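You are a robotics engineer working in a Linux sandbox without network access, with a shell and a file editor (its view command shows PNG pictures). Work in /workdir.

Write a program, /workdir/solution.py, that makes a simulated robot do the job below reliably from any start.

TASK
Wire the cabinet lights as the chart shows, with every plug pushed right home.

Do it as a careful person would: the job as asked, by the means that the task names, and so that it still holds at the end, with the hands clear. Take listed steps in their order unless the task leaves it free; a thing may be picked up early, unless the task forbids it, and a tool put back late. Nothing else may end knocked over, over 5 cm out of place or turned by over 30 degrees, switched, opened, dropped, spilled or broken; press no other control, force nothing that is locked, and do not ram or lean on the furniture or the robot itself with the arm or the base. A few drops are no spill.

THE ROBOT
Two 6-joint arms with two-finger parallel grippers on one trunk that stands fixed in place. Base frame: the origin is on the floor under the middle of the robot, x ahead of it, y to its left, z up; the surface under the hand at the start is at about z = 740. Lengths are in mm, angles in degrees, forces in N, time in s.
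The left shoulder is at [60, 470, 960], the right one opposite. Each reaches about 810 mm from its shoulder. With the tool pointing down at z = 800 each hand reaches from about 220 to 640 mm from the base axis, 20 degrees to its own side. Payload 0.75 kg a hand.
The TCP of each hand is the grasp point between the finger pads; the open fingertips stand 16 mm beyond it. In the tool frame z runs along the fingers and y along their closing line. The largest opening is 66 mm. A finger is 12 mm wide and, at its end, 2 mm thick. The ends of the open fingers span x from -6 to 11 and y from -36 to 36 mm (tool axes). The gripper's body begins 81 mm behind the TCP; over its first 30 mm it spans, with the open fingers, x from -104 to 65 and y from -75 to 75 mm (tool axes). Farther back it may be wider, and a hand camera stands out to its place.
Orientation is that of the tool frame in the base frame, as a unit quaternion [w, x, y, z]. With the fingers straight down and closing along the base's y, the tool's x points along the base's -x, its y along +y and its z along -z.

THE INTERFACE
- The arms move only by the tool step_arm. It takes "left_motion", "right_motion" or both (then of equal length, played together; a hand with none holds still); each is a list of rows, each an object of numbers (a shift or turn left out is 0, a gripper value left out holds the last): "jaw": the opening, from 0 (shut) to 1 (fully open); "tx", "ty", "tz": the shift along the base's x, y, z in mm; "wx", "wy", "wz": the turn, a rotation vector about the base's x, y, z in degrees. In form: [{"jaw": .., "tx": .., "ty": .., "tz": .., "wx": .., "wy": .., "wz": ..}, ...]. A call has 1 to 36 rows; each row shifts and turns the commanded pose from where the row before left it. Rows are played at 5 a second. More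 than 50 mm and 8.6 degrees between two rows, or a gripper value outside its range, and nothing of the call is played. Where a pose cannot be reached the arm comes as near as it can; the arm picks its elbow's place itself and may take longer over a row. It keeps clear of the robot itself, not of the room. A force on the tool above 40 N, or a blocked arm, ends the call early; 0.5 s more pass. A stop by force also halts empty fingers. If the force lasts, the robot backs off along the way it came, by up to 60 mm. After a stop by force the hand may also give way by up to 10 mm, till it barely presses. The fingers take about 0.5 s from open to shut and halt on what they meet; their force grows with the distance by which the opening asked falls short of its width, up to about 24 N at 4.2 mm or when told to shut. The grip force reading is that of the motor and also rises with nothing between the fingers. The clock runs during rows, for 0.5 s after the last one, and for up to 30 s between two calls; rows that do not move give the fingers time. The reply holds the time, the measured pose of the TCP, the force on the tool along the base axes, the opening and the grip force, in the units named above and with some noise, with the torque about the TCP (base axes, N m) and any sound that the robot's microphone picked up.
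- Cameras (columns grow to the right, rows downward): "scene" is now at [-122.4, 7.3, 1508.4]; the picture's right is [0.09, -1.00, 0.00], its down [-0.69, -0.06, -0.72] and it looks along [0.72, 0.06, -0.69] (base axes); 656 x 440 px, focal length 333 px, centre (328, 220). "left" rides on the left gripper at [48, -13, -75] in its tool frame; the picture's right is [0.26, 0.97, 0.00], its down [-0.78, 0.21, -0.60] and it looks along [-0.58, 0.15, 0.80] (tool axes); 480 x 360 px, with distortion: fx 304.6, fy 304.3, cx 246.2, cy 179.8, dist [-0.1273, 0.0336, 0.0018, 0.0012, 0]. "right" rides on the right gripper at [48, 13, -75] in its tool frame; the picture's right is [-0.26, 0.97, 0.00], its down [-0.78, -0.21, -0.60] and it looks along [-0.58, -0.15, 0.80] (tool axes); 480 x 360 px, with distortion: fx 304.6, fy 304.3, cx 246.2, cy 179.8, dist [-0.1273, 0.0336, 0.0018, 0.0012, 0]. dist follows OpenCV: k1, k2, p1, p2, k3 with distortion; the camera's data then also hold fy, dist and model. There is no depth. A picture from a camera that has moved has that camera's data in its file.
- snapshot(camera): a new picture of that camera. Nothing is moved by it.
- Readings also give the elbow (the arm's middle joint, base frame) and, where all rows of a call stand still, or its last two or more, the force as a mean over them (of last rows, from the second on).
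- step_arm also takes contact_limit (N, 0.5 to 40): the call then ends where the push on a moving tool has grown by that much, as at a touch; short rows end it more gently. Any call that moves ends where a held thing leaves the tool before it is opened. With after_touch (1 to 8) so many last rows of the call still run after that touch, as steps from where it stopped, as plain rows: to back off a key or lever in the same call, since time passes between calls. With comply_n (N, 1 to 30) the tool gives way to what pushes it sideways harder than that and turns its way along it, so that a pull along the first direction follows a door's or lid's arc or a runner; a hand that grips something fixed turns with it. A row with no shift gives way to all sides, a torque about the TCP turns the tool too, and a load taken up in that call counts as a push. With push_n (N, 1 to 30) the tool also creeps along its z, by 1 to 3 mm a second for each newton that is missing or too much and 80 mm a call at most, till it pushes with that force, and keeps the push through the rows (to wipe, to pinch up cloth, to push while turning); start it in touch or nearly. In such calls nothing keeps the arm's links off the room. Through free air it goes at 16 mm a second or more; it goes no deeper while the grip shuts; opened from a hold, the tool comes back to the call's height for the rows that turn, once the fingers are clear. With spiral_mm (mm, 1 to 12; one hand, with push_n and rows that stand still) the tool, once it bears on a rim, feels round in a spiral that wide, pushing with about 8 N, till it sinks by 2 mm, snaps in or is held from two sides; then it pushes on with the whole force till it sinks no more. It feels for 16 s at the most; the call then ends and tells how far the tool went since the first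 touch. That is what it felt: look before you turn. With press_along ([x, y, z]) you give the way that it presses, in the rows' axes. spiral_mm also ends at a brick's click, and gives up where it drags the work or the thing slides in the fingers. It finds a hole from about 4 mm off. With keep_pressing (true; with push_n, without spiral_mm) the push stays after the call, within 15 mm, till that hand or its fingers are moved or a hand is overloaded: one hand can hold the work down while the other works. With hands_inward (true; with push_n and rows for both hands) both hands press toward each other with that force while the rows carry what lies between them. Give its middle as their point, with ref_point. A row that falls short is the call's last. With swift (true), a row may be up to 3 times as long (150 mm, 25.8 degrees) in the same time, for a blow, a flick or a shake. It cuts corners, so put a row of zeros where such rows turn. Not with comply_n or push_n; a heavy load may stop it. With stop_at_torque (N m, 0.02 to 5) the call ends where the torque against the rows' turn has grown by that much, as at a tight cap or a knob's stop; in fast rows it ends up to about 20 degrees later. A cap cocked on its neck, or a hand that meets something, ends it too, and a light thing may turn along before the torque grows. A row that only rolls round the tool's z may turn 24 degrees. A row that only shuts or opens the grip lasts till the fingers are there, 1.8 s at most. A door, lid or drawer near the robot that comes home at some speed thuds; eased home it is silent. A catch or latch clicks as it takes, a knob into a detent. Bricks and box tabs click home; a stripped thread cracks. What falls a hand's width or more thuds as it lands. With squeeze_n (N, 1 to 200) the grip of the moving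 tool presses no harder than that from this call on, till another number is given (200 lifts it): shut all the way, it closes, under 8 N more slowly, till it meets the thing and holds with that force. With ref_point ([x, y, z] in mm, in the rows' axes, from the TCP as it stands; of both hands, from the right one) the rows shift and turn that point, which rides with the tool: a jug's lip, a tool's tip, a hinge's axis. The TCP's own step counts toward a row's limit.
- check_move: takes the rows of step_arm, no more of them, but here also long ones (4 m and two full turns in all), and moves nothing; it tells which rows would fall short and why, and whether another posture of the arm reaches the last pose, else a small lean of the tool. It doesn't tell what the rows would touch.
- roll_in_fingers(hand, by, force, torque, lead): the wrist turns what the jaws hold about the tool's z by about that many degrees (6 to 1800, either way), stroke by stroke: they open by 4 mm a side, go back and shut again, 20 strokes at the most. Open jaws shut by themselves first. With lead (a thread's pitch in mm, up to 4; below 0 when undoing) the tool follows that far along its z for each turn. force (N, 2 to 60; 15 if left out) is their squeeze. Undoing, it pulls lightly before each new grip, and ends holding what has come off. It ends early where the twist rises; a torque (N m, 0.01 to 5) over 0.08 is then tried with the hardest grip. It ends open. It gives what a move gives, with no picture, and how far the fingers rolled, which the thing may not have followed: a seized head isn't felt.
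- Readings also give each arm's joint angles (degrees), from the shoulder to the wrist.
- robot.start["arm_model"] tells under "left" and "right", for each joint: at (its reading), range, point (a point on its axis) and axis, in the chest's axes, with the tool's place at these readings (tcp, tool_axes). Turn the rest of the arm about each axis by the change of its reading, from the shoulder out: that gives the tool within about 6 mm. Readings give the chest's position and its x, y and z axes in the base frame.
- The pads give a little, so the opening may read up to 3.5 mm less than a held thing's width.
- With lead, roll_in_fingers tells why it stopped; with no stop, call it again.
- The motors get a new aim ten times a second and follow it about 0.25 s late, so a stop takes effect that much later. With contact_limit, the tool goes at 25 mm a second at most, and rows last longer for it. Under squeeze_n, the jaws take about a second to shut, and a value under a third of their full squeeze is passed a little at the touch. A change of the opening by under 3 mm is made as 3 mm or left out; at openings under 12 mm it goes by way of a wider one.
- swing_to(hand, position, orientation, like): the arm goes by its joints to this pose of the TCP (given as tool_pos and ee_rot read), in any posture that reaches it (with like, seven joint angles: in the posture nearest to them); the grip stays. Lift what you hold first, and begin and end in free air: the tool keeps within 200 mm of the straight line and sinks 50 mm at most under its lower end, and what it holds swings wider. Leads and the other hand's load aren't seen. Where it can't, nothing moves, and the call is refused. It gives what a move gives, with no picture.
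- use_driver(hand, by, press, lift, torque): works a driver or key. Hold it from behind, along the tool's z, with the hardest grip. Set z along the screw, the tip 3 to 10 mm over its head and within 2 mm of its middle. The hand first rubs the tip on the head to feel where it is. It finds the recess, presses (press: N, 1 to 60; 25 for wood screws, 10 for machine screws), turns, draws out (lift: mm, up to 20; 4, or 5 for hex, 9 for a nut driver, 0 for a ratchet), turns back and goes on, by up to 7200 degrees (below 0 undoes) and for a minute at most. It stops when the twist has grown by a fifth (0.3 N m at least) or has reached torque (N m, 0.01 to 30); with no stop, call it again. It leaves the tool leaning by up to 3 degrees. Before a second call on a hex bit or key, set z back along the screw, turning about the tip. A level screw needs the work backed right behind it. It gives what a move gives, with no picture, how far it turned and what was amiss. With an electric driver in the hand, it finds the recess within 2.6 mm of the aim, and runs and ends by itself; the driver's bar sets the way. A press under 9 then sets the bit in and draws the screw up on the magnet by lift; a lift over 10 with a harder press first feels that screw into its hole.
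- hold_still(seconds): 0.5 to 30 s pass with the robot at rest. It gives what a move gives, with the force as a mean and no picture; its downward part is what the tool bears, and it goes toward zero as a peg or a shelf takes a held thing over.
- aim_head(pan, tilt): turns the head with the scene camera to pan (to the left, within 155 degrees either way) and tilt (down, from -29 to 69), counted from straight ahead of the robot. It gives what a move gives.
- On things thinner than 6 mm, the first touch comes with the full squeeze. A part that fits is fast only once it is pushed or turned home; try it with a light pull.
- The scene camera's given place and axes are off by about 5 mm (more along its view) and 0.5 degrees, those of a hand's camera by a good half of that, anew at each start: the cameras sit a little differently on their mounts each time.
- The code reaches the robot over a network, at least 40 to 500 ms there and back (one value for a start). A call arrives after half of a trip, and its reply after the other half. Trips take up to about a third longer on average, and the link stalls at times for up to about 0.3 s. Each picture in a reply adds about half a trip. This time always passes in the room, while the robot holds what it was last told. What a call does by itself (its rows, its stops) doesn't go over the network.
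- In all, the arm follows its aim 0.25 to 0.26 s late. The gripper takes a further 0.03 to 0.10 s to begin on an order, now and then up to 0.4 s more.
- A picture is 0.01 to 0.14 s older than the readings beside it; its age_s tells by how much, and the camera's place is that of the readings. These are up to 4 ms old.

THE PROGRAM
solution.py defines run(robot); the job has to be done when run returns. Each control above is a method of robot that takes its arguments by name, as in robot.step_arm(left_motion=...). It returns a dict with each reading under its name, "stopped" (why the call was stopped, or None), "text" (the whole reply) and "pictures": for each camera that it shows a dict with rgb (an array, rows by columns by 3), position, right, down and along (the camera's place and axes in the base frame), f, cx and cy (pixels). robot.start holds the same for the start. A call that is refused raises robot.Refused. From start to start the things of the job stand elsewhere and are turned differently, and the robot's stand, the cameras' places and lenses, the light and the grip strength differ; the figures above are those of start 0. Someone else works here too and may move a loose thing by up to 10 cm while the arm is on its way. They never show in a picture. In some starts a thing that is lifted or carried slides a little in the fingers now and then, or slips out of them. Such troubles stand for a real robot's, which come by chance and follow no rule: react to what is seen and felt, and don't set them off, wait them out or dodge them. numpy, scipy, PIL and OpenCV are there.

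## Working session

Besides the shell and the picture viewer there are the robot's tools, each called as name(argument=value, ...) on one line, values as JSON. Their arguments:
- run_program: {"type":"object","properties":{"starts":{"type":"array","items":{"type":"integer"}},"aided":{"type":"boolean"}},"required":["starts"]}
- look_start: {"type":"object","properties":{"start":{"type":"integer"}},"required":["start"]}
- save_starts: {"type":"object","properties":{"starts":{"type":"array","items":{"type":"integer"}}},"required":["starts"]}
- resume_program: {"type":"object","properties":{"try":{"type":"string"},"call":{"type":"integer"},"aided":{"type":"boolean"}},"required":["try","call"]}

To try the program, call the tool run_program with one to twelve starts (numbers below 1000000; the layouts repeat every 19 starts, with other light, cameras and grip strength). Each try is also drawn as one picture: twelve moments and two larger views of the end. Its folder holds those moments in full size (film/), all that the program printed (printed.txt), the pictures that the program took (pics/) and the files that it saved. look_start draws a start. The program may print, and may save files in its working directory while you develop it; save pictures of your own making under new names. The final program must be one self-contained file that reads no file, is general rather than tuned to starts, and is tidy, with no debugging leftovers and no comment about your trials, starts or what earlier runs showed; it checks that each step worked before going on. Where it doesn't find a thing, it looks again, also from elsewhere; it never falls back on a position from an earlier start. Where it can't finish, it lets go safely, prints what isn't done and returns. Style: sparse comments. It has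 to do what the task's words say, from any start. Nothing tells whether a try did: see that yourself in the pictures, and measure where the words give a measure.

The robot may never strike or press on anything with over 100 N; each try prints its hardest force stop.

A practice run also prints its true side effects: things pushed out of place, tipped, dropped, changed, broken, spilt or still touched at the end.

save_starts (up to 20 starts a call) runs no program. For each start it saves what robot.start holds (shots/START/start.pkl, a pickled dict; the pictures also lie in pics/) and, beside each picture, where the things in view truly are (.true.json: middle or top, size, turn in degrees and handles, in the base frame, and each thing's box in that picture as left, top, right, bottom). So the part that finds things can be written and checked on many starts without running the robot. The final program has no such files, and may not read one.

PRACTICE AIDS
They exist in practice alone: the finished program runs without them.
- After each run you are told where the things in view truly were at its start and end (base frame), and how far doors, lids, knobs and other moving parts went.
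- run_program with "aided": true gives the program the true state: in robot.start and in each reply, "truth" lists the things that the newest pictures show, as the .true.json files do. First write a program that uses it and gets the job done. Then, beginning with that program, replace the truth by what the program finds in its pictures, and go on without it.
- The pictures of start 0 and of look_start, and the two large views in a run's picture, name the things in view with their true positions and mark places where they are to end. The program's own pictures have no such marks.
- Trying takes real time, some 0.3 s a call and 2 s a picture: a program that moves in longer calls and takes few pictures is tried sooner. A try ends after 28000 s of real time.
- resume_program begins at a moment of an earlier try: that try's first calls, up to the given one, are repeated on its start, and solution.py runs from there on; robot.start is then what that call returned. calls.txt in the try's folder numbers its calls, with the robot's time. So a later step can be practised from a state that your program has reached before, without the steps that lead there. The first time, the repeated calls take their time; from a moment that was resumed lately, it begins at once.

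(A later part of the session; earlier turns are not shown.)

```bash
cd /workdir && sed -n 1,420p src/e_task.py
```

```text
HEEL, TOE = np.array([7.9, 0, 16.2]), np.array([-1.8, 0, 16.2])
FINGER_BACK = np.array([(x, 2 + 0.44 * up, 16.2 - up) for up in (0, 8, 16, 24) for x in (7.9 + 0.2 * up, -1.8 - 0.35 * up)])
CLEAR_Z, CARRY_Z, HOIST_Z = 110.0, 75.0, 190.0
# The lean of the fingers against a plug: the best one, and the greatest that still shows its pin and socket.
BEST_PITCH, WORK_PITCH = 4, 20
# The hand that holds the panel keeps this far from the other one, and this near to the panel's middle.
HOLD_GAP, HOLD_RANGE = 200, 330
# Pushes in the order tried: the force, and the radius of a sway that frees a wedged pin.
PUSHES = ((15, 0), (21, 0), (18, 3.5), (25, 0), (19, 3.5), (27, 0), (27, 0))


def pin_tip(kind):
    return (BODY_LENGTH / 2 + PINS[kind][1]) * X


def boot_end(plug):
    return carry(plug, -(BODY_LENGTH / 2 + BOOT_LENGTH) * X)


def plug_at(socket, depth=None, rise=0.0):
    """The pose of a plug whose pin is this deep in the socket, or right home."""
    kind = SOCKET_KIND[socket]
    depth = PINS[kind][1] if depth is None else depth
    return pose(np.array([depth, SOCKETS[socket], SOCKET_Z + rise]) - pin_tip(kind))


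def fingertip_height(hand):
    return carry(hand, [HEEL, TOE])[:, 2].min()


def grasp_pose(plug, pitch, lift=0.0):
    """The hand astride the plug's body with its fingertips at the underside, then drawn back by lift."""
    hand = hand_pose((0, 0, 0), pitch - dip(plug), heading(plug))
    underside = plug[:3, 3] + turn(heading(plug) * Z) @ turn(dip(plug) * Y) @ (-8, 0, -BODY_WIDTH / 2)
    hand[:3, 3] = underside - hand[:3, :3] @ (HEEL + lift * Z)
    return hand


def fouling(hand, opening):
    """How deep the fingers would be in a box."""
    points = np.concatenate([(FINGER_BACK + opening / 2 * Y) * [1, side, 1] for side in (1, -1)])
    x, y, z = carry(hand, points).T
    return np.max((ground(x, y) == BOX_HEIGHT) * np.maximum(BOX_HEIGHT - z, 0))


def clears_chart(hand):
    x, _, z = carry(hand, GRIPPER_CORNERS).T
    return (x < PANEL_X[1] + 5 + 0.5 * (z - TABLE_Z)).all()


def facing(arm, plug):
    """The plug, turned a little if the wrist could not roll far enough to line up with it."""
    twist = arm.twist(grasp_pose(plug, 0))
    return nudged(plug, np.r_[0, 0, 0, 0, 0, np.clip(twist, -163, 163) - twist])


def serves(arm, socket, held, reach):
    """Whether the arm can push a plug into the socket, given the plug's pose in the hand."""
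    first, last = (plug_at(socket, depth) @ inverse(held) for depth in (-12, None))
    return arm.clears_trunk(first) and arm.stretch(last) < reach


def best_pitch(arm, plug, socket=None, reach=REACH):
    """The cost and the lean of this arm's best grasp on the plug, fit for the socket if one is given."""
    options, plug = [(np.inf, BEST_PITCH)], facing(arm, plug)
    if socket and abs(SOCKETS[socket] - arm.sign * HOLD_GAP) > HOLD_RANGE:
        return options[0]
    for pitch in range(-12, (WORK_PITCH if socket else 42) + 1, 2):
        hand = grasp_pose(plug, pitch)
        fits = not socket or serves(arm, socket, inverse(grasp_pose(pose(), pitch)), reach - 15)
        if fits and arm.stretch(hand) < reach and clears_chart(hand) and arm.clears_trunk(hand) and -35 < pitch - dip(plug) < 43:
            options.append((abs(pitch - BEST_PITCH) + 2 * fouling(hand, 22), pitch))
    return min(options)


def clearance(kind, plug):
    """How far the plug's lowest point is above what it lies on."""
    return carry(plug, np.concatenate(PLUG_PARTS[kind]))[:, 2].min() - ground(*plug[:2, 3])


def measure(view, kind, guess, doubt):
    """Where a loose plug lies, seen from close by: flat, unless a tilt fits much better."""
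    level = pose(guess[:3, 3], turn(heading(guess) * Z))
    plug, share = fit_plug(view, kind, level, (doubt, doubt, 0.5 * doubt, 0, 0, doubt), 2 * doubt, hops=1)
    if share < 0.85:
        tilted, tilted_share = fit_plug(view, kind, guess, (doubt, doubt, 0.7 * doubt, 14, 14, doubt), 2 * doubt, hops=3)
        if tilted_share > share + 0.1 and not sunk(tilted) and not -18 < clearance(kind, tilted) < -6:
            plug, share = tilted, tilted_share
    if share < (0.33 if plug_coloured(view, kind, plug) else 0.5):
        raise Trouble("the plug is not where it was")
    gap = clearance(kind, plug)
    if -18 < gap < (4.5 if abs(dip(plug)) < 1 else 0):
        plug = along_ray(view, plug, ray_scale(view, plug, plug[2, 3] - gap))
    return plug


def mate_side(plug, plugs):
    """Whether the other end of the plug's lead lies to its left (1) or right (-1); 0 if that is not seen."""
    ends = [other.pose[1, 3] for other in plugs if linked(plug, other)]
    if len(plug.cable) > 34 and not crosses_row(plug):
        ends.append(plug.cable[-1, 1])
    return np.sign(ends[0] - plug.pose[1, 3]) if ends else 0


def crosses_row(plug):
    return plug.cable[:, 0].min() < BOX_DEPTH - 20


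def linked(plug, other):
    """Whether one cable is seen to join the two plugs behind the boxes."""
    return other is not plug and any(joins(a, b) and not crosses_row(a) for a, b in ((plug, other), (other, plug)))


def same_place(plug, other):
    return distance(plug, other) < 12 and plug[:3, 0] @ other[:3, 0] > 0.94


def unlikeliness(plug):
    level = ground(*plug.pose[:2, 3])
    return 500 * max(0.8 - plug.share, 0) + 3 * max(12 - len(plug.cable), 0) + 100 * (level > 0) + 200 * (level < 0)


class Grip:
    """A plug between an arm's fingers."""

    def __init__(self, arm, kind, lying):
        self.arm, self.kind, self.lying = arm, kind, lying
        self.scale, self.share = 1.0, 0.0
        guess = inverse(arm.pose) @ lying
        lean = np.degrees(np.arctan2(guess[2, 0], -guess[0, 0]))
        self.held = pose(guess[:3, 3] * [1, 0, 1], hand_pose((0, 0, 0), -lean)[:3, :3])

    @property
    def pose(self):
        return self.arm.pose @ self.held

    @property
    def holds(self):
        return 9 < self.arm.opening < 18

    @property
    def is_deep(self):
        """Whether the fingertips are near the plug's underside: past its middle, yet clear of the panel at a socket."""
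        return -SOCKET_Z + 0.5 < carry(inverse(self.held), HEEL)[2] < -1

    def hand_for(self, plug):
        return plug @ inverse(self.held)

    def tip(self, socket):
        return carry(self.pose, pin_tip(self.kind)) - [0, SOCKETS[socket], SOCKET_Z]

    def is_in(self, socket):
        tip = self.tip(socket)
        return tip[0] > 3.5 and np.linalg.norm(tip[1:]) < 5

    def fit(self, view, doubt, reach, hops):
        # A wide opening means that the square body is held by two opposite edges.
        roll = 45.0 if self.arm.opening > 14 else 0.0
        return fit_plug(view, self.kind, along_ray(view, self.pose, 1 / self.scale), doubt, reach, hops, roll)

    def view(self):
        if not self.holds:
            raise Trouble("the fingers do not hold the plug")
        return self.arm.look()

    def first_look(self):
        flat = abs(dip(self.lying)) < 1
        seen, self.share = self.fit(self.view(), (4, 0.6, 3, 0, 0.5 if flat else 6, 0.4), 14, 0 if flat else 2)
        if self.share > 0.3:
            self.held = inverse(self.arm.pose) @ seen

    def look(self, wide=False):
        """Measure the plug in the fingers and the hand over the boxes; tells whether the boxes were recognised."""
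        view = self.view()
        seen, self.share = self.fit(view, (0.5, 0.3, 0.5, 0, 0.3, 0.2), 0, 0)
        if self.share < 0.85:
            slid, share = self.fit(view, (5, 0.4, 4, 0, 8, 0.4), 20, 2)
            if share > max(self.share + 0.17, 0.4):
                seen, self.share = slid, share
        if self.share > 0.3:
            self.held = inverse(self.arm.pose) @ along_ray(view, seen, self.scale)
        hide_plug(view, self.kind, inverse(view.camera) @ seen)
        return self.arm.fix(view) or wide and self.arm.fix(view, wide=True)

    def touches_face(self):
        """The tip bears on the box, which tells its true distance from the camera."""
        eye, tip = (self.arm.pose @ self.arm.mount)[:3, 3], carry(self.pose, pin_tip(self.kind))
        factor = np.clip(self.scale * (0.4 - eye[0]) / (tip[0] - eye[0]), 0.95, 1.06) / self.scale
        self.scale *= factor
        self.held = inverse(self.arm.pose) @ pose(eye + factor * (self.pose[:3, 3] - eye), self.pose[:3, :3])


class Job:
    def __init__(self, robot):
        self.robot, self.grip, self.socket = robot, None, None
        self.filled, self.home = set(), set()
        # Where the lead in hand was last known to be, where the other leads' plugs lie, and finds that proved false.
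        self.lead_seen, self.strangers, self.duds = None, [], []
        base = find_panel(robot.start["pictures"]["scene"])
        base = self.search_panel() if base is None else base
        self.arms = [Arm(robot, side, base) for side in ("left", "right")]
        for arm in self.arms:
            arm.register(View(robot.start["pictures"][arm.side]))

    def search_panel(self):
        for aim in (None, (0, 48), (20, 45), (-20, 45), (0, 60)):
            if aim:
                self.robot.aim_head(pan=aim[0], tilt=aim[1])
            base = find_panel(self.robot.snapshot(camera="scene")["pictures"]["scene"])
            if base is not None:
                return base
        raise Trouble("the light panel is not to be seen")

    def follow_panel(self):
        base = self.search_panel()
        for arm in self.arms:
            arm.rebase(base)

    def other(self, arm):
        return self.arms[arm.side == "left"]

    def nearer_arm(self, y):
        return min(self.arms, key=lambda arm: abs(arm.shoulder[1] - y))

    def park(self, arm):
        goal = arm.base @ hand_pose((330, 430 * arm.sign, PANEL_Z + 240))
        if distance(goal, arm.pose) > 40:
            arm.travel(goal, goal[2, 3] - 60)

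    def overlook(self, arm, x, y, pitch=0):
        self.park(self.other(arm))
        for moved in (False, True):
            if moved:
                self.park(arm)
                self.follow_panel()
            arm.travel(arm.within_reach(hand_pose((x, y, 180), pitch)), CLEAR_Z, opening=FULL_OPENING)
            view = arm.look()
            if arm.fix(view) or arm.fix(view, wide=True):
                return view
        raise Trouble("the boxes are not to be seen")

    def views_around(self, x, y):
        """Views from ever farther to the sides: behind the boxes and before them, beginning where x is."""
        for aside in (0, 110, -110, 220, -220):
            across = np.clip(y + aside, PANEL_Y[0] + 50, PANEL_Y[1] - 50)
            arm = self.nearer_arm(across)
            for behind in (x > BOX_DEPTH, x <= BOX_DEPTH):
                if behind:
                    yield self.overlook(arm, 50, across)
                    arm.move(arm.within_reach(hand_pose((60, across, 180), 20)))
                    yield arm.look()
                else:
                    yield self.overlook(arm, -20, across, -22)
                    yield self.overlook(arm, -75, across, -22)

    def plan(self, plug, socket):
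        """The cost of getting the plug to the socket, and the arm that takes it, be it only to bring it nearer."""
        options = []
        for arm in self.arms:
            detour = 25 if best_pitch(arm, plug_at(socket), socket)[0] < np.inf else 65
            options.append((min(best_pitch(arm, plug, socket)[0], detour + best_pitch(arm, plug)[0], 200), arm))
        return min(options, key=lambda option: max(option[0], 6) + 0.01 * option[1].stretch(grasp_pose(plug_at(socket), 0)))

    def first_end(self, plug, plugs, sockets):
        """The cost of beginning a lead with this plug, and its socket."""
        (x, y, _), side = plug.pose[:3, 3], mate_side(plug, plugs)
        # The loop lies flat if the two ends do not cross, and the first one is best led away from the other.
        socket = min(sockets, key=lambda name: side * SOCKETS[name] if side else abs(SOCKETS[name] - y))
        cost = np.clip(side * (SOCKETS[socket] - y) + 20, 0, 60) if side else 150
        cost += 0.7 * max(abs(y + 40 * side - self.lead_seen[1]) - 20, 0) + np.clip(x - 180, -60, 0)
        return cost + 0.5 * self.plan(plug.pose, socket)[0], socket

    def second_end(self, plug, plugs, wired):
        """How unlikely it is that this plug's cable leads to the socket `wired`."""
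        boot = boot_end(plug.pose)
        span = np.linalg.norm(boot - boot_end(plug_at(wired)))
        if span > CABLE_LENGTH or any(same_place(plug.pose, place) for place in self.strangers):
            return np.inf
        # Behind the boxes, part of the cable is used up by its turn at the socket.
        excess = max(span - CABLE_LENGTH + 65, 0) * (boot[0] > BOX_DEPTH)
        return 0.1 * span + 3 * excess + 120 * (not crosses_row(plug)) + 300 * any(linked(plug, other) for other in plugs)

    def is_loose(self, plug):
        taken = [plug_at(socket, depth) for socket in self.filled for depth in (None, 5)]
        return all(distance(plug.pose, place) > 13 for place in taken + self.duds)

    def neighbours(self, kind):
        """The plugs of this colour to the right of the next lead, which are not to be mistaken for its ends."""
        y = self.lead_seen[1] - 110
        if sum(SOCKET_KIND[name] == kind for name in SOCKETS.keys() - self.filled) <= 2 or y < PANEL_Y[0]:
            return []
        return [plug for plug in find_plugs(self.overlook(self.nearer_arm(y), 50, y), kind, 0.0) if self.is_loose(plug)]

    def find(self, kind, sockets, wired):
        """The plug to take next and its socket. The more doubtful the best find, the longer it looks on."""
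        plugs = [] if wired else self.neighbours(kind)
        for count, view in enumerate(self.views_around(*self.lead_seen)):
            for level in (0.0, BOX_HEIGHT, TABLE_Z):
                plugs = distinct(plugs + [plug for plug in find_plugs(view, kind, level) if self.is_loose(plug)])
                options = [(self.second_end(plug, plugs, wired), sockets[0]) if wired else self.first_end(plug, plugs, sockets)
                           for plug in plugs]
                costs = [cost + unlikeliness(plug) for plug, (cost, _) in zip(plugs, options)]
                if min(costs, default=np.inf) < min(90 + 30 * count, 420):
                    chosen = plugs[np.argmin(costs)]
                    if not wired:
                        self.strangers = [plug.pose for plug in plugs if plug is not chosen and not linked(plug, chosen)]
                    return chosen.pose, options[np.argmin(costs)][1]
        self.duds = []
        raise Trouble(f"no loose {kind} plug is to be seen")

    def grasp(self, arm, kind, lying, socket):
        """Take the plug; tells whether this grasp will do for the socket."""
        def choose():
            direct, any_way = (best_pitch(arm, lying, goal, REACH + 10) for goal in (socket, None))
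            return (*direct, True) if direct[0] < 25 + any_way[0] else (*any_way, False)

        arm.travel(arm.within_reach(grasp_pose(facing(arm, lying), choose()[1], 55)), CLEAR_Z, opening=36)
        self.duds.append(lying)
        for lift, doubt in ((20, 9), (4, 4)):
            view = arm.look()
            arm.fix(view)
            lying = measure(view, kind, lying, doubt)
            cost, pitch, direct = choose()
            if cost == np.inf:
                raise Trouble("the plug is out of reach")
            hand = grasp_pose(facing(arm, lying), pitch)
            arm.settle(hand @ pose(-lift * Z), 2.0, 28 if fouling(hand, 28) < 2 else 20)
        self.duds.pop()
        if fingertip_height(hand) < ground(*carry(hand, HEEL)[:2]) + 2:
            arm.press(-Z, 3, 6)
            if arm.pose[2, 3] > hand[2, 3] + 4:
                arm.press(-Z, 7, 6)
        else:
            arm.settle(hand, 2.0)
        self.close_on(arm, kind, lying)
        return direct and self.grip.is_deep and serves(arm, socket, self.grip.held, FULL_REACH - 5)

    def close_on(self, arm, kind, lying):
        arm.jaws(0, 4)
        self.grip = Grip(arm, kind, lying)
        self.grip.first_look()

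    def release(self, arm):
        self.grip = None
        arm.jaws(25, 3)
        arm.move(arm.pose @ pose(-45 * Z))

    def set_down(self, socket):
        """Lay the held plug flat behind the boxes, near where it lay, and where a hand can take it to the socket."""
        grip, arm = self.grip, self.grip.arm
        x, y, _ = grip.lying[:3, 3]
        yaw = np.clip(heading(grip.lying), -25, 25)
        places = [pose((along, across, BODY_WIDTH / 2), turn(yaw * Z)) for along in np.arange(max(x, 130), 124, -15)
                  for across in np.clip(y + np.arange(-120, 121, 30), PANEL_Y[0] + 40, PANEL_Y[1] - 40)]
        place = min(places, key=lambda place: distance(place, grip.lying) + abs(place[1, 3] - y)
                    + 8 * max(self.plan(place, socket)[0], 8) + 20 * max(arm.stretch(grip.hand_for(place)) - REACH, 0))
        self.lead_seen = place[:2, 3]
        goal = grip.hand_for(nudged(place, np.r_[0, 0, 5, 0, 0, 0]))
        arm.travel(goal, goal[2, 3] + 15 if grip.pose[0, 3] > BOX_DEPTH + 40 else CARRY_Z, pace=15)
        arm.press(-Z, 3, 6)
        self.release(arm)

    def route(self, socket, partner):
        """Places for the held plug on its way over the boxes, such that its cable comes to lie flat before them."""
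        (x, y, _), goal, other = self.grip.pose[:3, 3], SOCKETS[socket], SOCKETS[partner]
        if partner in self.filled:
            # Hoisting draws the cable out from between the boxes; coming in low from behind rolls the loop out ahead.
            return [(30, 0.6 * other + 0.4 * goal, HOIST_Z), (135 - 0.5 * abs(goal - other), goal, 55), (20, goal, 46)]
        # Passing on the outside of its own cable leaves that hooked toward the other socket, without a twist.
        side = np.sign(goal - other)
        outside = side * max(side * y + 60, side * goal)
        return [(max(x - 40, BOX_DEPTH), outside, CARRY_Z), (10, outside, CARRY_Z)]

    def carry_over(self, socket):
        grip, arm = self.grip, self.grip.arm
        hover = plug_at(socket, -12, 34)
        if grip.pose[0, 3] > -30:
            places = [grip.hand_for(pose(place)) for place in self.route(socket, PARTNER[socket])]
            lifted = nudged(arm.pose, np.r_[-10, 0, 45, 0, 0, 0])
            arm.move(*[arm.within_reach(hand, REACH + 4) for hand in [lifted] + places], grip.hand_for(hover), pace=18)
        else:
            arm.travel(grip.hand_for(hover), CARRY_Z, pace=18)
        if not grip.look():
            self.regain_sight(socket)
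            arm.travel(grip.hand_for(hover), CARRY_Z, pace=18)
        arm.settle(grip.hand_for(plug_at(socket, -11)), 2.5)
        grip.look()
        if grip.share < 0.3:
            raise Trouble("the plug lies askew in the fingers")

    def regain_sight(self, socket):
        """Look at the boxes from higher up, where the shut fingers do not hide them."""
        grip, arm = self.grip, self.grip.arm
        for moved in (False, True):
            if moved:
                self.follow_panel()
            arm.move(arm.within_reach(hand_pose((35, SOCKETS[socket], 125))), pace=18)
            if grip.look(wide=True):
                return
        raise Trouble("the socket is not to be seen")

    def hold_panel(self, holder, beside):
        """Press the panel down and back with shut fingers, on a bare spot as near to the work as is safe."""
        lean = turn(-25 * holder.sign * X) @ hand_pose((0, 0, 0))[:3, :3]
        for xs in ((105, 130), (-60, -35))[::holder.sign]:
            spots = [pose((x, beside + holder.sign * aside, 26), lean) for aside in range(HOLD_GAP, 620, 30) for x in xs]
            spots = [spot for spot in spots
                     if abs(spot[1, 3]) <= HOLD_RANGE and holder.clears_trunk(spot) and holder.stretch(spot) < REACH - 23][:10]
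            if spots:
                break
        else:
            raise Trouble("the panel cannot be held")
        holder.travel(holder.within_reach(spots[0] @ pose(-100 * Z)), CLEAR_Z + 30, opening=0)
        view = holder.look()
        holder.fix(view)

        def clutter(spot):
            x, y, _ = carry(spot, 26 * Z)
            image, seen = view.flatten(x + np.arange(-14.0, 15), y + np.arange(-14.0, 15), 0.0)
            red = image[..., 0] / panel_colour(view)[0]
```

```bash
cd /workdir && sed -n 421,900p src/e_task.py; cat devhook.py
```

```text
            return max(np.mean(seen & ((red < 0.52) | (red > 1.3))) + 0.1 * np.mean(~seen), 0.02)

        spot = min(spots, key=clutter)
        holder.move(spot @ pose(-50 * Z), spot)
        holder.press(np.array([-0.3, 0, -1]), 20, 12, comply_n=2, keep_pressing=True)

    def edge_forward(self, socket, rise):
        """Move the pin up to the hole in short steps along its axis, until it is in or bears on something."""
        grip, ahead = self.grip, 0.0
        for step in range(16):
            grip.look()
            tip = grip.tip(socket)
            ahead = max(0.0, ahead + depth - tip[0]) if step else 0.0
            if tip[0] > 4 or ahead > 5 or grip.arm.force > 25:
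                return
            lined_up = np.hypot(tip[1], tip[2] - rise) < 0.7 + 0.07 * step
            depth = max(tip[0] + 2.5, -5)
            if not lined_up and tip[0] < -0.5:
                depth = min(depth, -2.5)
            grip.arm.move(grip.hand_for(plug_at(socket, depth, rise)))

    def enter(self, socket):
        """Put the pin's tip into the hole. Its height is seen least well, so that is varied after a miss."""
        grip, arm = self.grip, self.grip.arm
        for attempt, rise in enumerate((0, 1, -1, 2, 0)):
            self.edge_forward(socket, rise)
            if not grip.is_in(socket):
                arm.press(X, 7, 6, comply_n=1)
                grip.look()
            if -7 < grip.tip(socket)[0] <= 3.5:
                grip.touches_face()
                if attempt % 2 or np.linalg.norm(grip.tip(socket)[1:]) < 1.5:
                    arm.press(X, 10, 10, spiral_mm=3)
                    grip.look()
            if grip.is_in(socket):
                return
            self.back_out(socket)
            arm.settle(grip.hand_for(plug_at(socket, -7)), 2.5)
        raise Trouble("the pin does not find the hole")

    def back_out(self, socket):
        arm = self.grip.arm
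        arm.settle(nudged(arm.pose, np.r_[-6 - max(self.grip.tip(socket)[0], 0), 0, 0, 0, 0, 0]), 2.5)

    def push_home(self, socket):
        """Push ever harder until the plug is home, then let go of it."""
        grip, arm, snapped = self.grip, self.grip.arm, False
        angles = np.linspace(0, 4 * np.pi, 25)
        swell = np.minimum(1, np.minimum(angles, angles[::-1]) / (np.pi / 2))[:, None]
        circles = np.diff(swell * (np.outer(0.6 * np.sin(angles), np.eye(6)[1]) + np.outer(np.cos(angles), np.eye(6)[2])), axis=0)
        for force, sway in PUSHES:
            reply = arm.press(X, force, 2, sway * circles) if sway else arm.press(X, force, 14, comply_n=1)
            snapped = snapped or "snap" in reply["text"]
            if snapped or force > 20:
                grip.look()
                if grip.tip(socket)[0] > PINS[grip.kind][1] - (4.0 if snapped else 0.5):
                    self.home.add(socket)
                    break
        arm.press(X, 1, 5)
        self.release(arm)

    def connect(self, kind, sockets, wired):
        """Put a plug into one of these sockets; wired is the socket that holds the lead's other end, if any."""
        lying, self.socket = self.find(kind, sockets, wired)
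        self.lead_seen, socket = lying[:2, 3], self.socket
        arm = self.plan(lying, socket)[1]
        if distance(arm.pose, lying) > distance(self.other(arm).pose, lying):
            self.overlook(arm, 20, lying[1, 3])
        if not self.grasp(arm, kind, lying, socket):
            return self.set_down(socket)
        self.carry_over(socket)
        self.hold_panel(self.other(arm), SOCKETS[socket])
        self.enter(socket)
        self.filled.add(socket)
        self.duds = []
        self.lead_seen = np.array([2 * BOX_DEPTH, (SOCKETS[socket] + lying[1, 3]) / 2])
        self.push_home(socket)

    def depth_in(self, view, socket):
        """How deep the view shows a plug to be in this socket, or None if it shows none."""
        kind = SOCKET_KIND[socket]
        fits = [fit_plug(view, kind, plug_at(socket, PINS[kind][1] - short), (3, 0.7, 0.7, 0, 1, 1), 3)
                for short in range(0, int(PINS[kind][1]) - 3, 5)]
        plug, share = max(fits, key=lambda fit: fit[1])
        return carry(plug, pin_tip(kind))[0] if share > 0.45 else None

    def secure(self, socket):
        """Look at a plug from close by, and push it again unless it is home."""
        kind, arm = SOCKET_KIND[socket], self.plan(plug_at(socket), socket)[1]
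        pitch = best_pitch(arm, plug_at(socket), socket)[1]
        self.overlook(arm, -30, SOCKETS[socket])
        for lift in (50, 25):
            arm.settle(grasp_pose(plug_at(socket), pitch, lift), 3.0, 36)
            view = arm.look()
            depth = self.depth_in(view, socket) if arm.fix(view) else None
            if depth is not None:
                break
        if depth is None:
            # A cable across the plug can spoil its outline, but not its colour.
            if socket not in self.home or not body_coloured(view, kind, plug_at(socket)):
                self.filled.remove(socket)
                self.home.discard(socket)
                self.lead_seen = plug_at(socket, -10)[:2, 3]
        elif depth > PINS[kind][1] - 1.5:
            self.home.add(socket)
        else:
            self.home.discard(socket)
            for lift in (20, 0):
                arm.settle(grasp_pose(plug_at(socket, depth), pitch, lift), 1.5, 24)
            self.socket = socket
            self.close_on(arm, kind, plug_at(socket, depth))
            self.hold_panel(self.other(arm), SOCKETS[socket])
            self.push_home(socket)

    def inspect(self):
        """Look along the row, and see to each plug that does not plainly show as right home."""
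        pending = sorted(self.filled, key=SOCKETS.get)
        while pending:
            group = [socket for socket in pending if SOCKETS[socket] < SOCKETS[pending[0]] + 190]
            pending, y = pending[len(group):], (SOCKETS[group[0]] + SOCKETS[group[-1]]) / 2
            view = self.overlook(self.nearer_arm(y), -45, y)
            for socket in group:
                if (self.depth_in(view, socket) or 0) > PINS[SOCKET_KIND[socket]][1] - 1.5:
                    self.home.add(socket)
                else:
                    self.attempt(self.secure, socket)

    def let_go(self):
        """Take the hands off the work; a plug that is not in a socket is laid down first."""
        grip = self.grip
        for arm in self.arms:
            if arm.pose[2, 3] < CLEAR_Z and not (grip and arm is grip.arm):
                self.release(arm) if arm.opening > 3 else self.park(arm)
        if grip:
            self.grip, self.lead_seen = grip, grip.pose[:2, 3]
            if grip.holds and self.socket not in self.filled:
                if -6 < grip.tip(self.socket)[0] < 20 and grip.pose[2, 3] < BOX_HEIGHT:
                    self.back_out(self.socket)
                self.set_down(self.socket)
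            else:
                self.release(grip.arm)

    def attempt(self, step, *arguments):
        """Do a step; if it goes wrong, leave things so that it can be tried afresh."""
        try:
            step(*arguments)
        except (Trouble, self.robot.Refused) as trouble:
            print(trouble)
            for _ in range(3):
                try:
                    return self.let_go()
                except (Trouble, self.robot.Refused):
                    self.grip = None

    def wire_lead(self, number):
        kind, *ends = CHART[number]
        self.lead_seen = np.array([PANEL_X[1], np.interp(number + 0.5, (0, len(CHART)), PANEL_Y[::-1])])
        secured = set()
        for _ in range(12):
            sockets = [name for name in ends if name not in self.filled]
            unsure = [name for name in ends if name in self.filled - self.home - secured]
            if unsure:
                secured.add(unsure[0])
                self.attempt(self.secure, unsure[0])
            elif sockets:
                self.attempt(self.connect, kind, sockets, next((name for name in ends if name in self.filled), None))
        return self.filled >= set(ends)

    def wire(self):
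        for arm in self.arms:
            self.attempt(self.park, arm)
        for arm in self.arms[::-1]:
            self.attempt(self.overlook, arm, 0, 170 * arm.sign)
        for _ in range(3):
            wired = all(self.wire_lead(number) for number in range(len(CHART)))
            self.attempt(self.inspect)
            if not wired or len(self.home) == len(SOCKETS):
                break
        for arm in self.arms:
            self.attempt(self.park, arm)


def run(robot):
    try:
        job = Job(robot)
    except Trouble as trouble:
        print("Nothing is wired:", trouble)
        return
    job.wire()
    missing = [socket for socket in SOCKETS if socket not in job.home]
    print("Not plugged home: " + ", ".join(missing) if missing else "All plugs are home.")


import pickle,sys,time
np.set_printoptions(precision=1,suppress=True,linewidth=220)
_T=open('trace.txt','w')
_S={'n':0,'t':0,'truth':None,'all':{}}
def _tr(*a): print(f"[{_S['n']} {_S['t']:.0f}]",*a,file=_T,flush=True)
def _org(t):
    for x in t:
        if x['name']=='light panel': b=x['centre'];_S['org']=np.array([b[0]-63,b[1]+10,758.])
class _Log:
    def __init__(s, r):
        s._r = r; s.start = r.start; s.Refused = r.Refused; s._f = open('log.pkl', 'wb')
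        pickle.dump(('start', {}, r.start), s._f)
    def __getattr__(s, name):
        def call(**k):
            o = getattr(s._r, name)(**k);_S['n']+=1;_S['t']=o.get('time_s',_S['t'])
            pickle.dump((name, k, o), s._f); s._f.flush()
            if name=='snapshot' and o.get('truth'): _S['truth']=o['truth'];_org(o['truth'])
            if name=='step_arm':
                x=[l for l in o['text'].split('\n') if not l.startswith(('left_','right_','left joints','right joints','chest','head ','time','stops so'))]
                h='left' if 'left_motion' in k else 'right'
                if 'push_n' in k: _tr('   press',h,k['push_n'],o[h+'_tool_pos'],o.get(h+'_mean force'),*x)
                elif x: _tr('   !!',h,*x)
            return o
        return call
def _wrap(cls,name,after):
    f=getattr(cls,name)
    def g(s,*a,**k):
        try: r=f(s,*a,**k)
        except Trouble as e: _tr(name,'TROUBLE',e);raise
        after(s,r,*a,**k);return r
    setattr(cls,name,g)
def _p(P): return f'{P[:3,3]} h{heading(P):.0f} d{dip(P):.0f}'
def _true(kind,P):
    T=_S['truth']
    if not T or 'org' not in _S: return ''
    c=carry(P,(PINS[kind][1]/2-5,0,0));L=[(np.array(t['centre'])-_S['org'],t) for t in T if t['name']==kind+' plug']
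    if not L: return ''
    q,t=min(L,key=lambda q:np.linalg.norm(q[0]-c))
    return f"| err {c-q} true d{90-t['tilt']}"
_V=open('views.pkl','wb')
def _keep(tag,kind,what,view):
    pickle.dump((_S['n'],tag,kind,what,view.camera,np.packbits(view.clear>0.5)),_V);_V.flush()
_fp=find_plugs
def find_plugs(view,kind,level):
    P=_fp(view,kind,level);_tr('plugs',level,*[f'{_p(p.pose)} {p.share:.2f} {len(p.cable)} {[j for j,q in enumerate(P) if q is not p and joins(p,q)]};' for p in P])
    _keep('find',kind,(level,[tuple(p) for p in P]),view);return P
_fit=fit_plug
def fit_plug(view,kind,guess,doubt,reach,hops=0,roll=0.0):
    r=_fit(view,kind,guess,doubt,reach,hops,roll)
    who=sys._getframe(1).f_code.co_name
    if who in ('measure','fit'):
        _tr('      fit',offset(guess,r[0]),f'{r[1]:.2f}');_keep(who,kind,(guess,r[0],r[1]),view)
    return r
_me=measure
def measure(view,kind,guess,doubt):
    r=_me(view,kind,guess,doubt);_tr('  measure',_p(r),_true(kind,r));return r
_fx=Arm.fix
def _fix(s,v,wide=False):
    p=s.pose;r=_fx(s,v,wide);_tr('      fix',s.side,'wide'*wide,r,offset(p,s.pose));_keep('fix',s.side,r,v);return r
Arm.fix=_fix
_wrap(Arm,'settle',lambda s,r,g,*a,**k:_tr('      settle',offset(g,s.pose)))
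_wrap(Job,'find',lambda s,r,*a:_tr('FIND',a,_p(r[0]),r[1]))
_wrap(Job,'depth_in',lambda s,r,v,so:(_tr('depth',so,r),_keep('depth',so,r,v)))
_wrap(Job,'grasp',lambda s,r,arm,kind,*a:_tr('grasp',arm.side,r,arm.opening,'p%.0f'%np.degrees(np.arcsin(s.grip.held[2,0])),'share %.2f'%s.grip.share,s.grip.held[:3,3],_p(s.grip.pose),_true(kind,s.grip.pose)))
_wrap(Grip,'look',lambda s,r,*a,**k:_tr('    look',r,'%.2f'%s.share,'held',s.held[:3,3],'tip',carry(s.pose,pin_tip(s.kind)),f'h{heading(s.pose):.0f} d{dip(s.pose):.0f}',_true(s.kind,s.pose)))
_wrap(Grip,'touches_face',lambda s,r,*a:_tr('  TOUCH scale %.3f'%s.scale,carry(s.pose,pin_tip(s.kind))))
for _n in ('carry_over','hold_panel','enter','set_down','regain_sight','let_go','follow_panel','secure','inspect','overlook'):
    _wrap(Job,_n,lambda s,r,*a,_n=_n,**k:_n=='overlook' or _tr(_n,'done'))
_wrap(Job,'push_home',lambda s,r,so:_tr('HOME' if so in s.home else 'NOT HOME',so))
_wrap(Job,'connect',lambda s,r,*a:None)
_run=run
def run(robot):
    t=robot.start.get('truth');t0=time.time()
    if t: _org(t)
    _run(_Log(robot))
    _tr('END real',round(time.time()-t0),'cpu',round(time.process_time()))
```

```bash
cd /workdir && ls runs | tail -12 && cat tr.sh && cat ev.py && cat odd.py && python odd.py 014_start71 014_start63 | cut -c1-330 | head -60
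```

```text
012_start51
012_start52
012_start55
013_start3
014_start57
014_start58
014_start59
014_start60
014_start63
014_start66
014_start71
014_start74
#!/bin/bash
# tr.sh run from to [level]
awk -v a=$2 -v b=$3 '{n=substr($1,2)+0} n>=a && n<=b' /workdir/runs/$1/trace.txt | grep -v "^\[[0-9 ]*\] \{${4:-7}\}" | cut -c1-${5:-210}
import re,sys
for run in sys.argv[1:]:
    print('\n==',run,end='')
    last=None
    for l in open(f'runs/{run}/trace.txt'):
        n=l.split()[0][1:]
        m=re.search(r"FIND \('(\w)\w+', \[(.*?)\], (.*?)\) \[(.*?)\] h(\S+) d(\S+) (.*)",l)
        if m:
            x,y,z=map(float,m[4].split());so=m[7].replace('splitter ','s').replace('lamp ','l').replace('switch ','w').replace('driver ','d')
            print(('\n' if so!=last else ' ;')+f" {n}:{'1' if m[3]=='None' else '2'}({x:.0f},{y:.0f} h{m[5]}{' d'+m[6] if abs(int(m[6]))>3 else ''})>{so}",end='');last=so
        m=re.search(r"grasp (\w)\w+ (\w)\w+ \S+ (p\S+)",l)
        if m: print(f' {m[1]}{m[3]}',end='')
        if 'set_down done' in l: print(' down',end='')
        m=re.search(r'\] (\w+) TROUBLE (.*)',l)
        if m and m[1] not in('connect',): print(f' !{n}:{m[1]}:{m[2][4:24]}',end='')
        if re.search(r'\] HOME',l): print(' HOME',end='')
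        if 'NOT HOME' in l: print(f' {n}:nothome',end='')
        if 'passed its limit' in l: print(' F',end='')
        if 'inspect done' in l: print(f' {n}:INSP',end='')
print()
import sys,re
from dev import readlog
for run in sys.argv[1:]:
    L=readlog(run);print('==',run,len(L));last=None;cnt=0
    for n,(name,k,o) in enumerate(L):
        if name in('start','snapshot'): continue
        for l in o['text'].split('\n'):
            if re.match(r'(left|right)_|chest|head |time|stops so|(left|right) joints allow',l) or not l: continue
            if 'push_n' in k and not 'out of reach' in l and not o.get('stopped'): continue
            l=l.replace('approached as far as the arm can','').replace('hand out of reach, : ','OOR ')
            key=re.sub(r'[\d.]+','',l)
            cnt+=1
            if cnt<=40: print(n,'press' if 'push_n' in k else '',l[:150])
    print('total',cnt)
== 014_start71 631
91 press the left tool went since the first touch: [16.5, -0.1, 1.6]
91 press stopped in row 10 (left hand): it sank and bears again, or is held from two sides; the commanded pose is now the measured one
314 press the left tool went since the first touch: [6.6, 0.5, 0.4]
314 press stopped in row 10 (left hand): it sank and bears again, or is held from two sides; the commanded pose is now the measured one
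374 press stopped in row 10 (right hand): the force on the tool passed its limit at 40 N (the readings are from after the stop); the commanded pose is now the m
375 press stopped in row 5 (right hand): the force on the tool passed its limit at 40 N (the readings are from after the stop); the commanded pose is now the me
377 press stopped in row 4 (right hand): the force on the tool passed its limit at 40 N (the readings are from after the stop); the commanded pose is now the me
378 press right OOR row 4 (row 4: joint 2 at its end (1 is at the shoulder); short by 0.0 mm and 0.0 degrees)
380 press right OOR row 2 (row 2: joint 2 at its end (1 is at the shoulder); short by 1.0 mm and 0.0 degrees)
381 press right OOR row 3 (row 3: joint 2 at its end (1 is at the shoulder); short by 0.0 mm and 0.0 degrees)
383 press right OOR row 2 (row 2: joint 2 at its end (1 is at the shoulder); short by 0.0 mm and 0.0 degrees)
544  right OOR row 2 (row 2: joint 2, 5 at its end (1 is at the shoulder); short by 11.0 mm and 0.0 degrees)
546  right OOR row 1 (row 1: joint 5 at its end (1 is at the shoulder); short by 12.0 mm and 0.0 degrees)
548  right OOR row 1 (row 1: joint 5 at its end (1 is at the shoulder); short by 13.0 mm and 0.0 degrees)
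549  right OOR row 1 (row 1: joint 5 at its end (1 is at the shoulder); short by 10.0 mm and 0.0 degrees)
551  right OOR row 1 (row 1: joint 5 at its end (1 is at the shoulder); short by 12.0 mm and 1.0 degrees)
553  right OOR row 1 (row 1: joint 5 at its end (1 is at the shoulder); short by 14.0 mm and 0.0 degrees)
555  right OOR row 1 (row 1: joint 5 at its end (1 is at the shoulder); short by 14.0 mm and 0.0 degrees)
556  right OOR row 1 (row 1: joint 5 at its end (1 is at the shoulder); short by 26.0 mm and 0.0 degrees)
558  right OOR row 1 (row 1: joint 5 at its end (1 is at the shoulder); short by 11.0 mm and 1.0 degrees)
560  right OOR row 1 (row 1: joint 5 at its end (1 is at the shoulder); short by 11.0 mm and 1.0 degrees)
562  right OOR row 1 (row 1: joint 5 at its end (1 is at the shoulder); short by 15.0 mm and 0.0 degrees)
563  right OOR row 1 (row 1: joint 5 at its end (1 is at the shoulder); short by 13.0 mm and 1.0 degrees)
565  right OOR row 1 (row 1: joint 5 at its end (1 is at the shoulder); short by 12.0 mm and 2.0 degrees)
567  right OOR row 1 (row 1: joint 5 at its end (1 is at the shoulder); short by 11.0 mm and 1.0 degrees)
total 25
== 014_start63 1466
92 press heard: snap
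92 press stopped in row 8 (left hand): the force on the tool passed its limit at 40 N (the readings are from after the stop); the commanded pose is now the mea
145 press the left tool went since the first touch: [15.9, 0.1, 1.6]
145 press stopped in row 10 (left hand): it sank and bears again, or is held from two sides; the commanded pose is now the measured one
225 press stopped in row 9 (left hand): the force on the tool passed its limit at 40 N (the readings are from after the stop); the commanded pose is now the mea
227 press stopped in row 6 (left hand): the force on the tool passed its limit at 40 N (the readings are from after the stop); the commanded pose is now the mea
228 press stopped in row 5 (left hand): the force on the tool passed its limit at 40 N (the readings are from after the stop); the commanded pose is now the mea
230 press stopped in row 5 (left hand): the force on the tool passed its limit at 40 N (the readings are from after the stop); the commanded pose is now the mea
231 press stopped in row 5 (left hand): the force on the tool passed its limit at 40 N (the readings are from after the stop); the commanded pose is now the mea
233 press stopped in row 5 (left hand): the force on the tool passed its limit at 40 N (the readings are from after the stop); the commanded pose is now the mea
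253 press stopped in row 4 (right hand): the force on the tool passed its limit at 40 N (the readings are from after the stop); the commanded pose is now the me
255 press stopped in row 6 (right hand): the force on the tool passed its limit at 40 N (the readings are from after the stop); the commanded pose is now the me
256 press stopped in row 5 (right hand): the force on the tool passed its limit at 40 N (the readings are from after the stop); the commanded pose is now the me
258 press stopped in row 5 (right hand): the force on the tool passed its limit at 40 N (the readings are from after the stop); the commanded pose is now the me
259 press stopped in row 5 (right hand): the force on the tool passed its limit at 40 N (the readings are from after the stop); the commanded pose is now the me
261 press stopped in row 5 (right hand): the force on the tool passed its limit at 40 N (the readings are from after the stop); the commanded pose is now the me
363 press the right tool went since the first touch: [0.3, 0.2, -1.7]
363 press stopped in row 10 (right hand): the force on the tool passed its limit at 40 N (the readings are from after the stop); the commanded pose is now the m
396 press the right tool went since the first touch: [0.8, 0.7, -0.7]
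396 press stopped in row 10 (right hand): the force on the tool passed its limit at 40 N (the readings are from after the stop); the commanded pose is now the m
433 press right OOR row 6 (row 6: joint 2 at its end (1 is at the shoulder); short by 0.0 mm and 0.0 degrees)
470 press right OOR row 5 (row 5: joint 2 at its end (1 is at the shoulder); short by 0.0 mm and 0.0 degrees)
472 press right OOR row 1, 2, 3, 4, 5, 6, 7, 8, 9, 10 (row 1: joint 2 at its end (1 is at the shoulder); short by 0.0 mm and 0.0 degrees)
493 press right OOR row 3 (row 3: joint 2 at its end (1 is at the shoulder); short by 0.0 mm and 0.0 degrees)
609 press the right tool went since the first touch: [8.2, -0.5, 0.0]
609 press stopped in row 10 (right hand): it sank and bears again, or is held from two sides; the commanded pose is now the measured one
633  right OOR row 23 (row 23: joint 2 at its end (1 is at the shoulder); short by 9.0 mm and 0.0 degrees)
676 press right OOR row 2 (row 2: joint 2 at its end (1 is at the shoulder); short by 0.0 mm and 0.0 degrees)
677 press right OOR row 1 (row 1: joint 2 at its end (1 is at the shoulder); short by 0.0 mm and 0.0 degrees)
679 press right OOR row 1 (row 1: joint 2 at its end (1 is at the shoulder); short by 1.0 mm and 0.0 degrees)
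680 press right OOR row 1 (row 1: joint 2 at its end (1 is at the shoulder); short by 0.0 mm and 0.0 degrees)
682 press right OOR row 1 (row 1: joint 2 at its end (1 is at the shoulder); short by 0.0 mm and 0.0 degrees)
```

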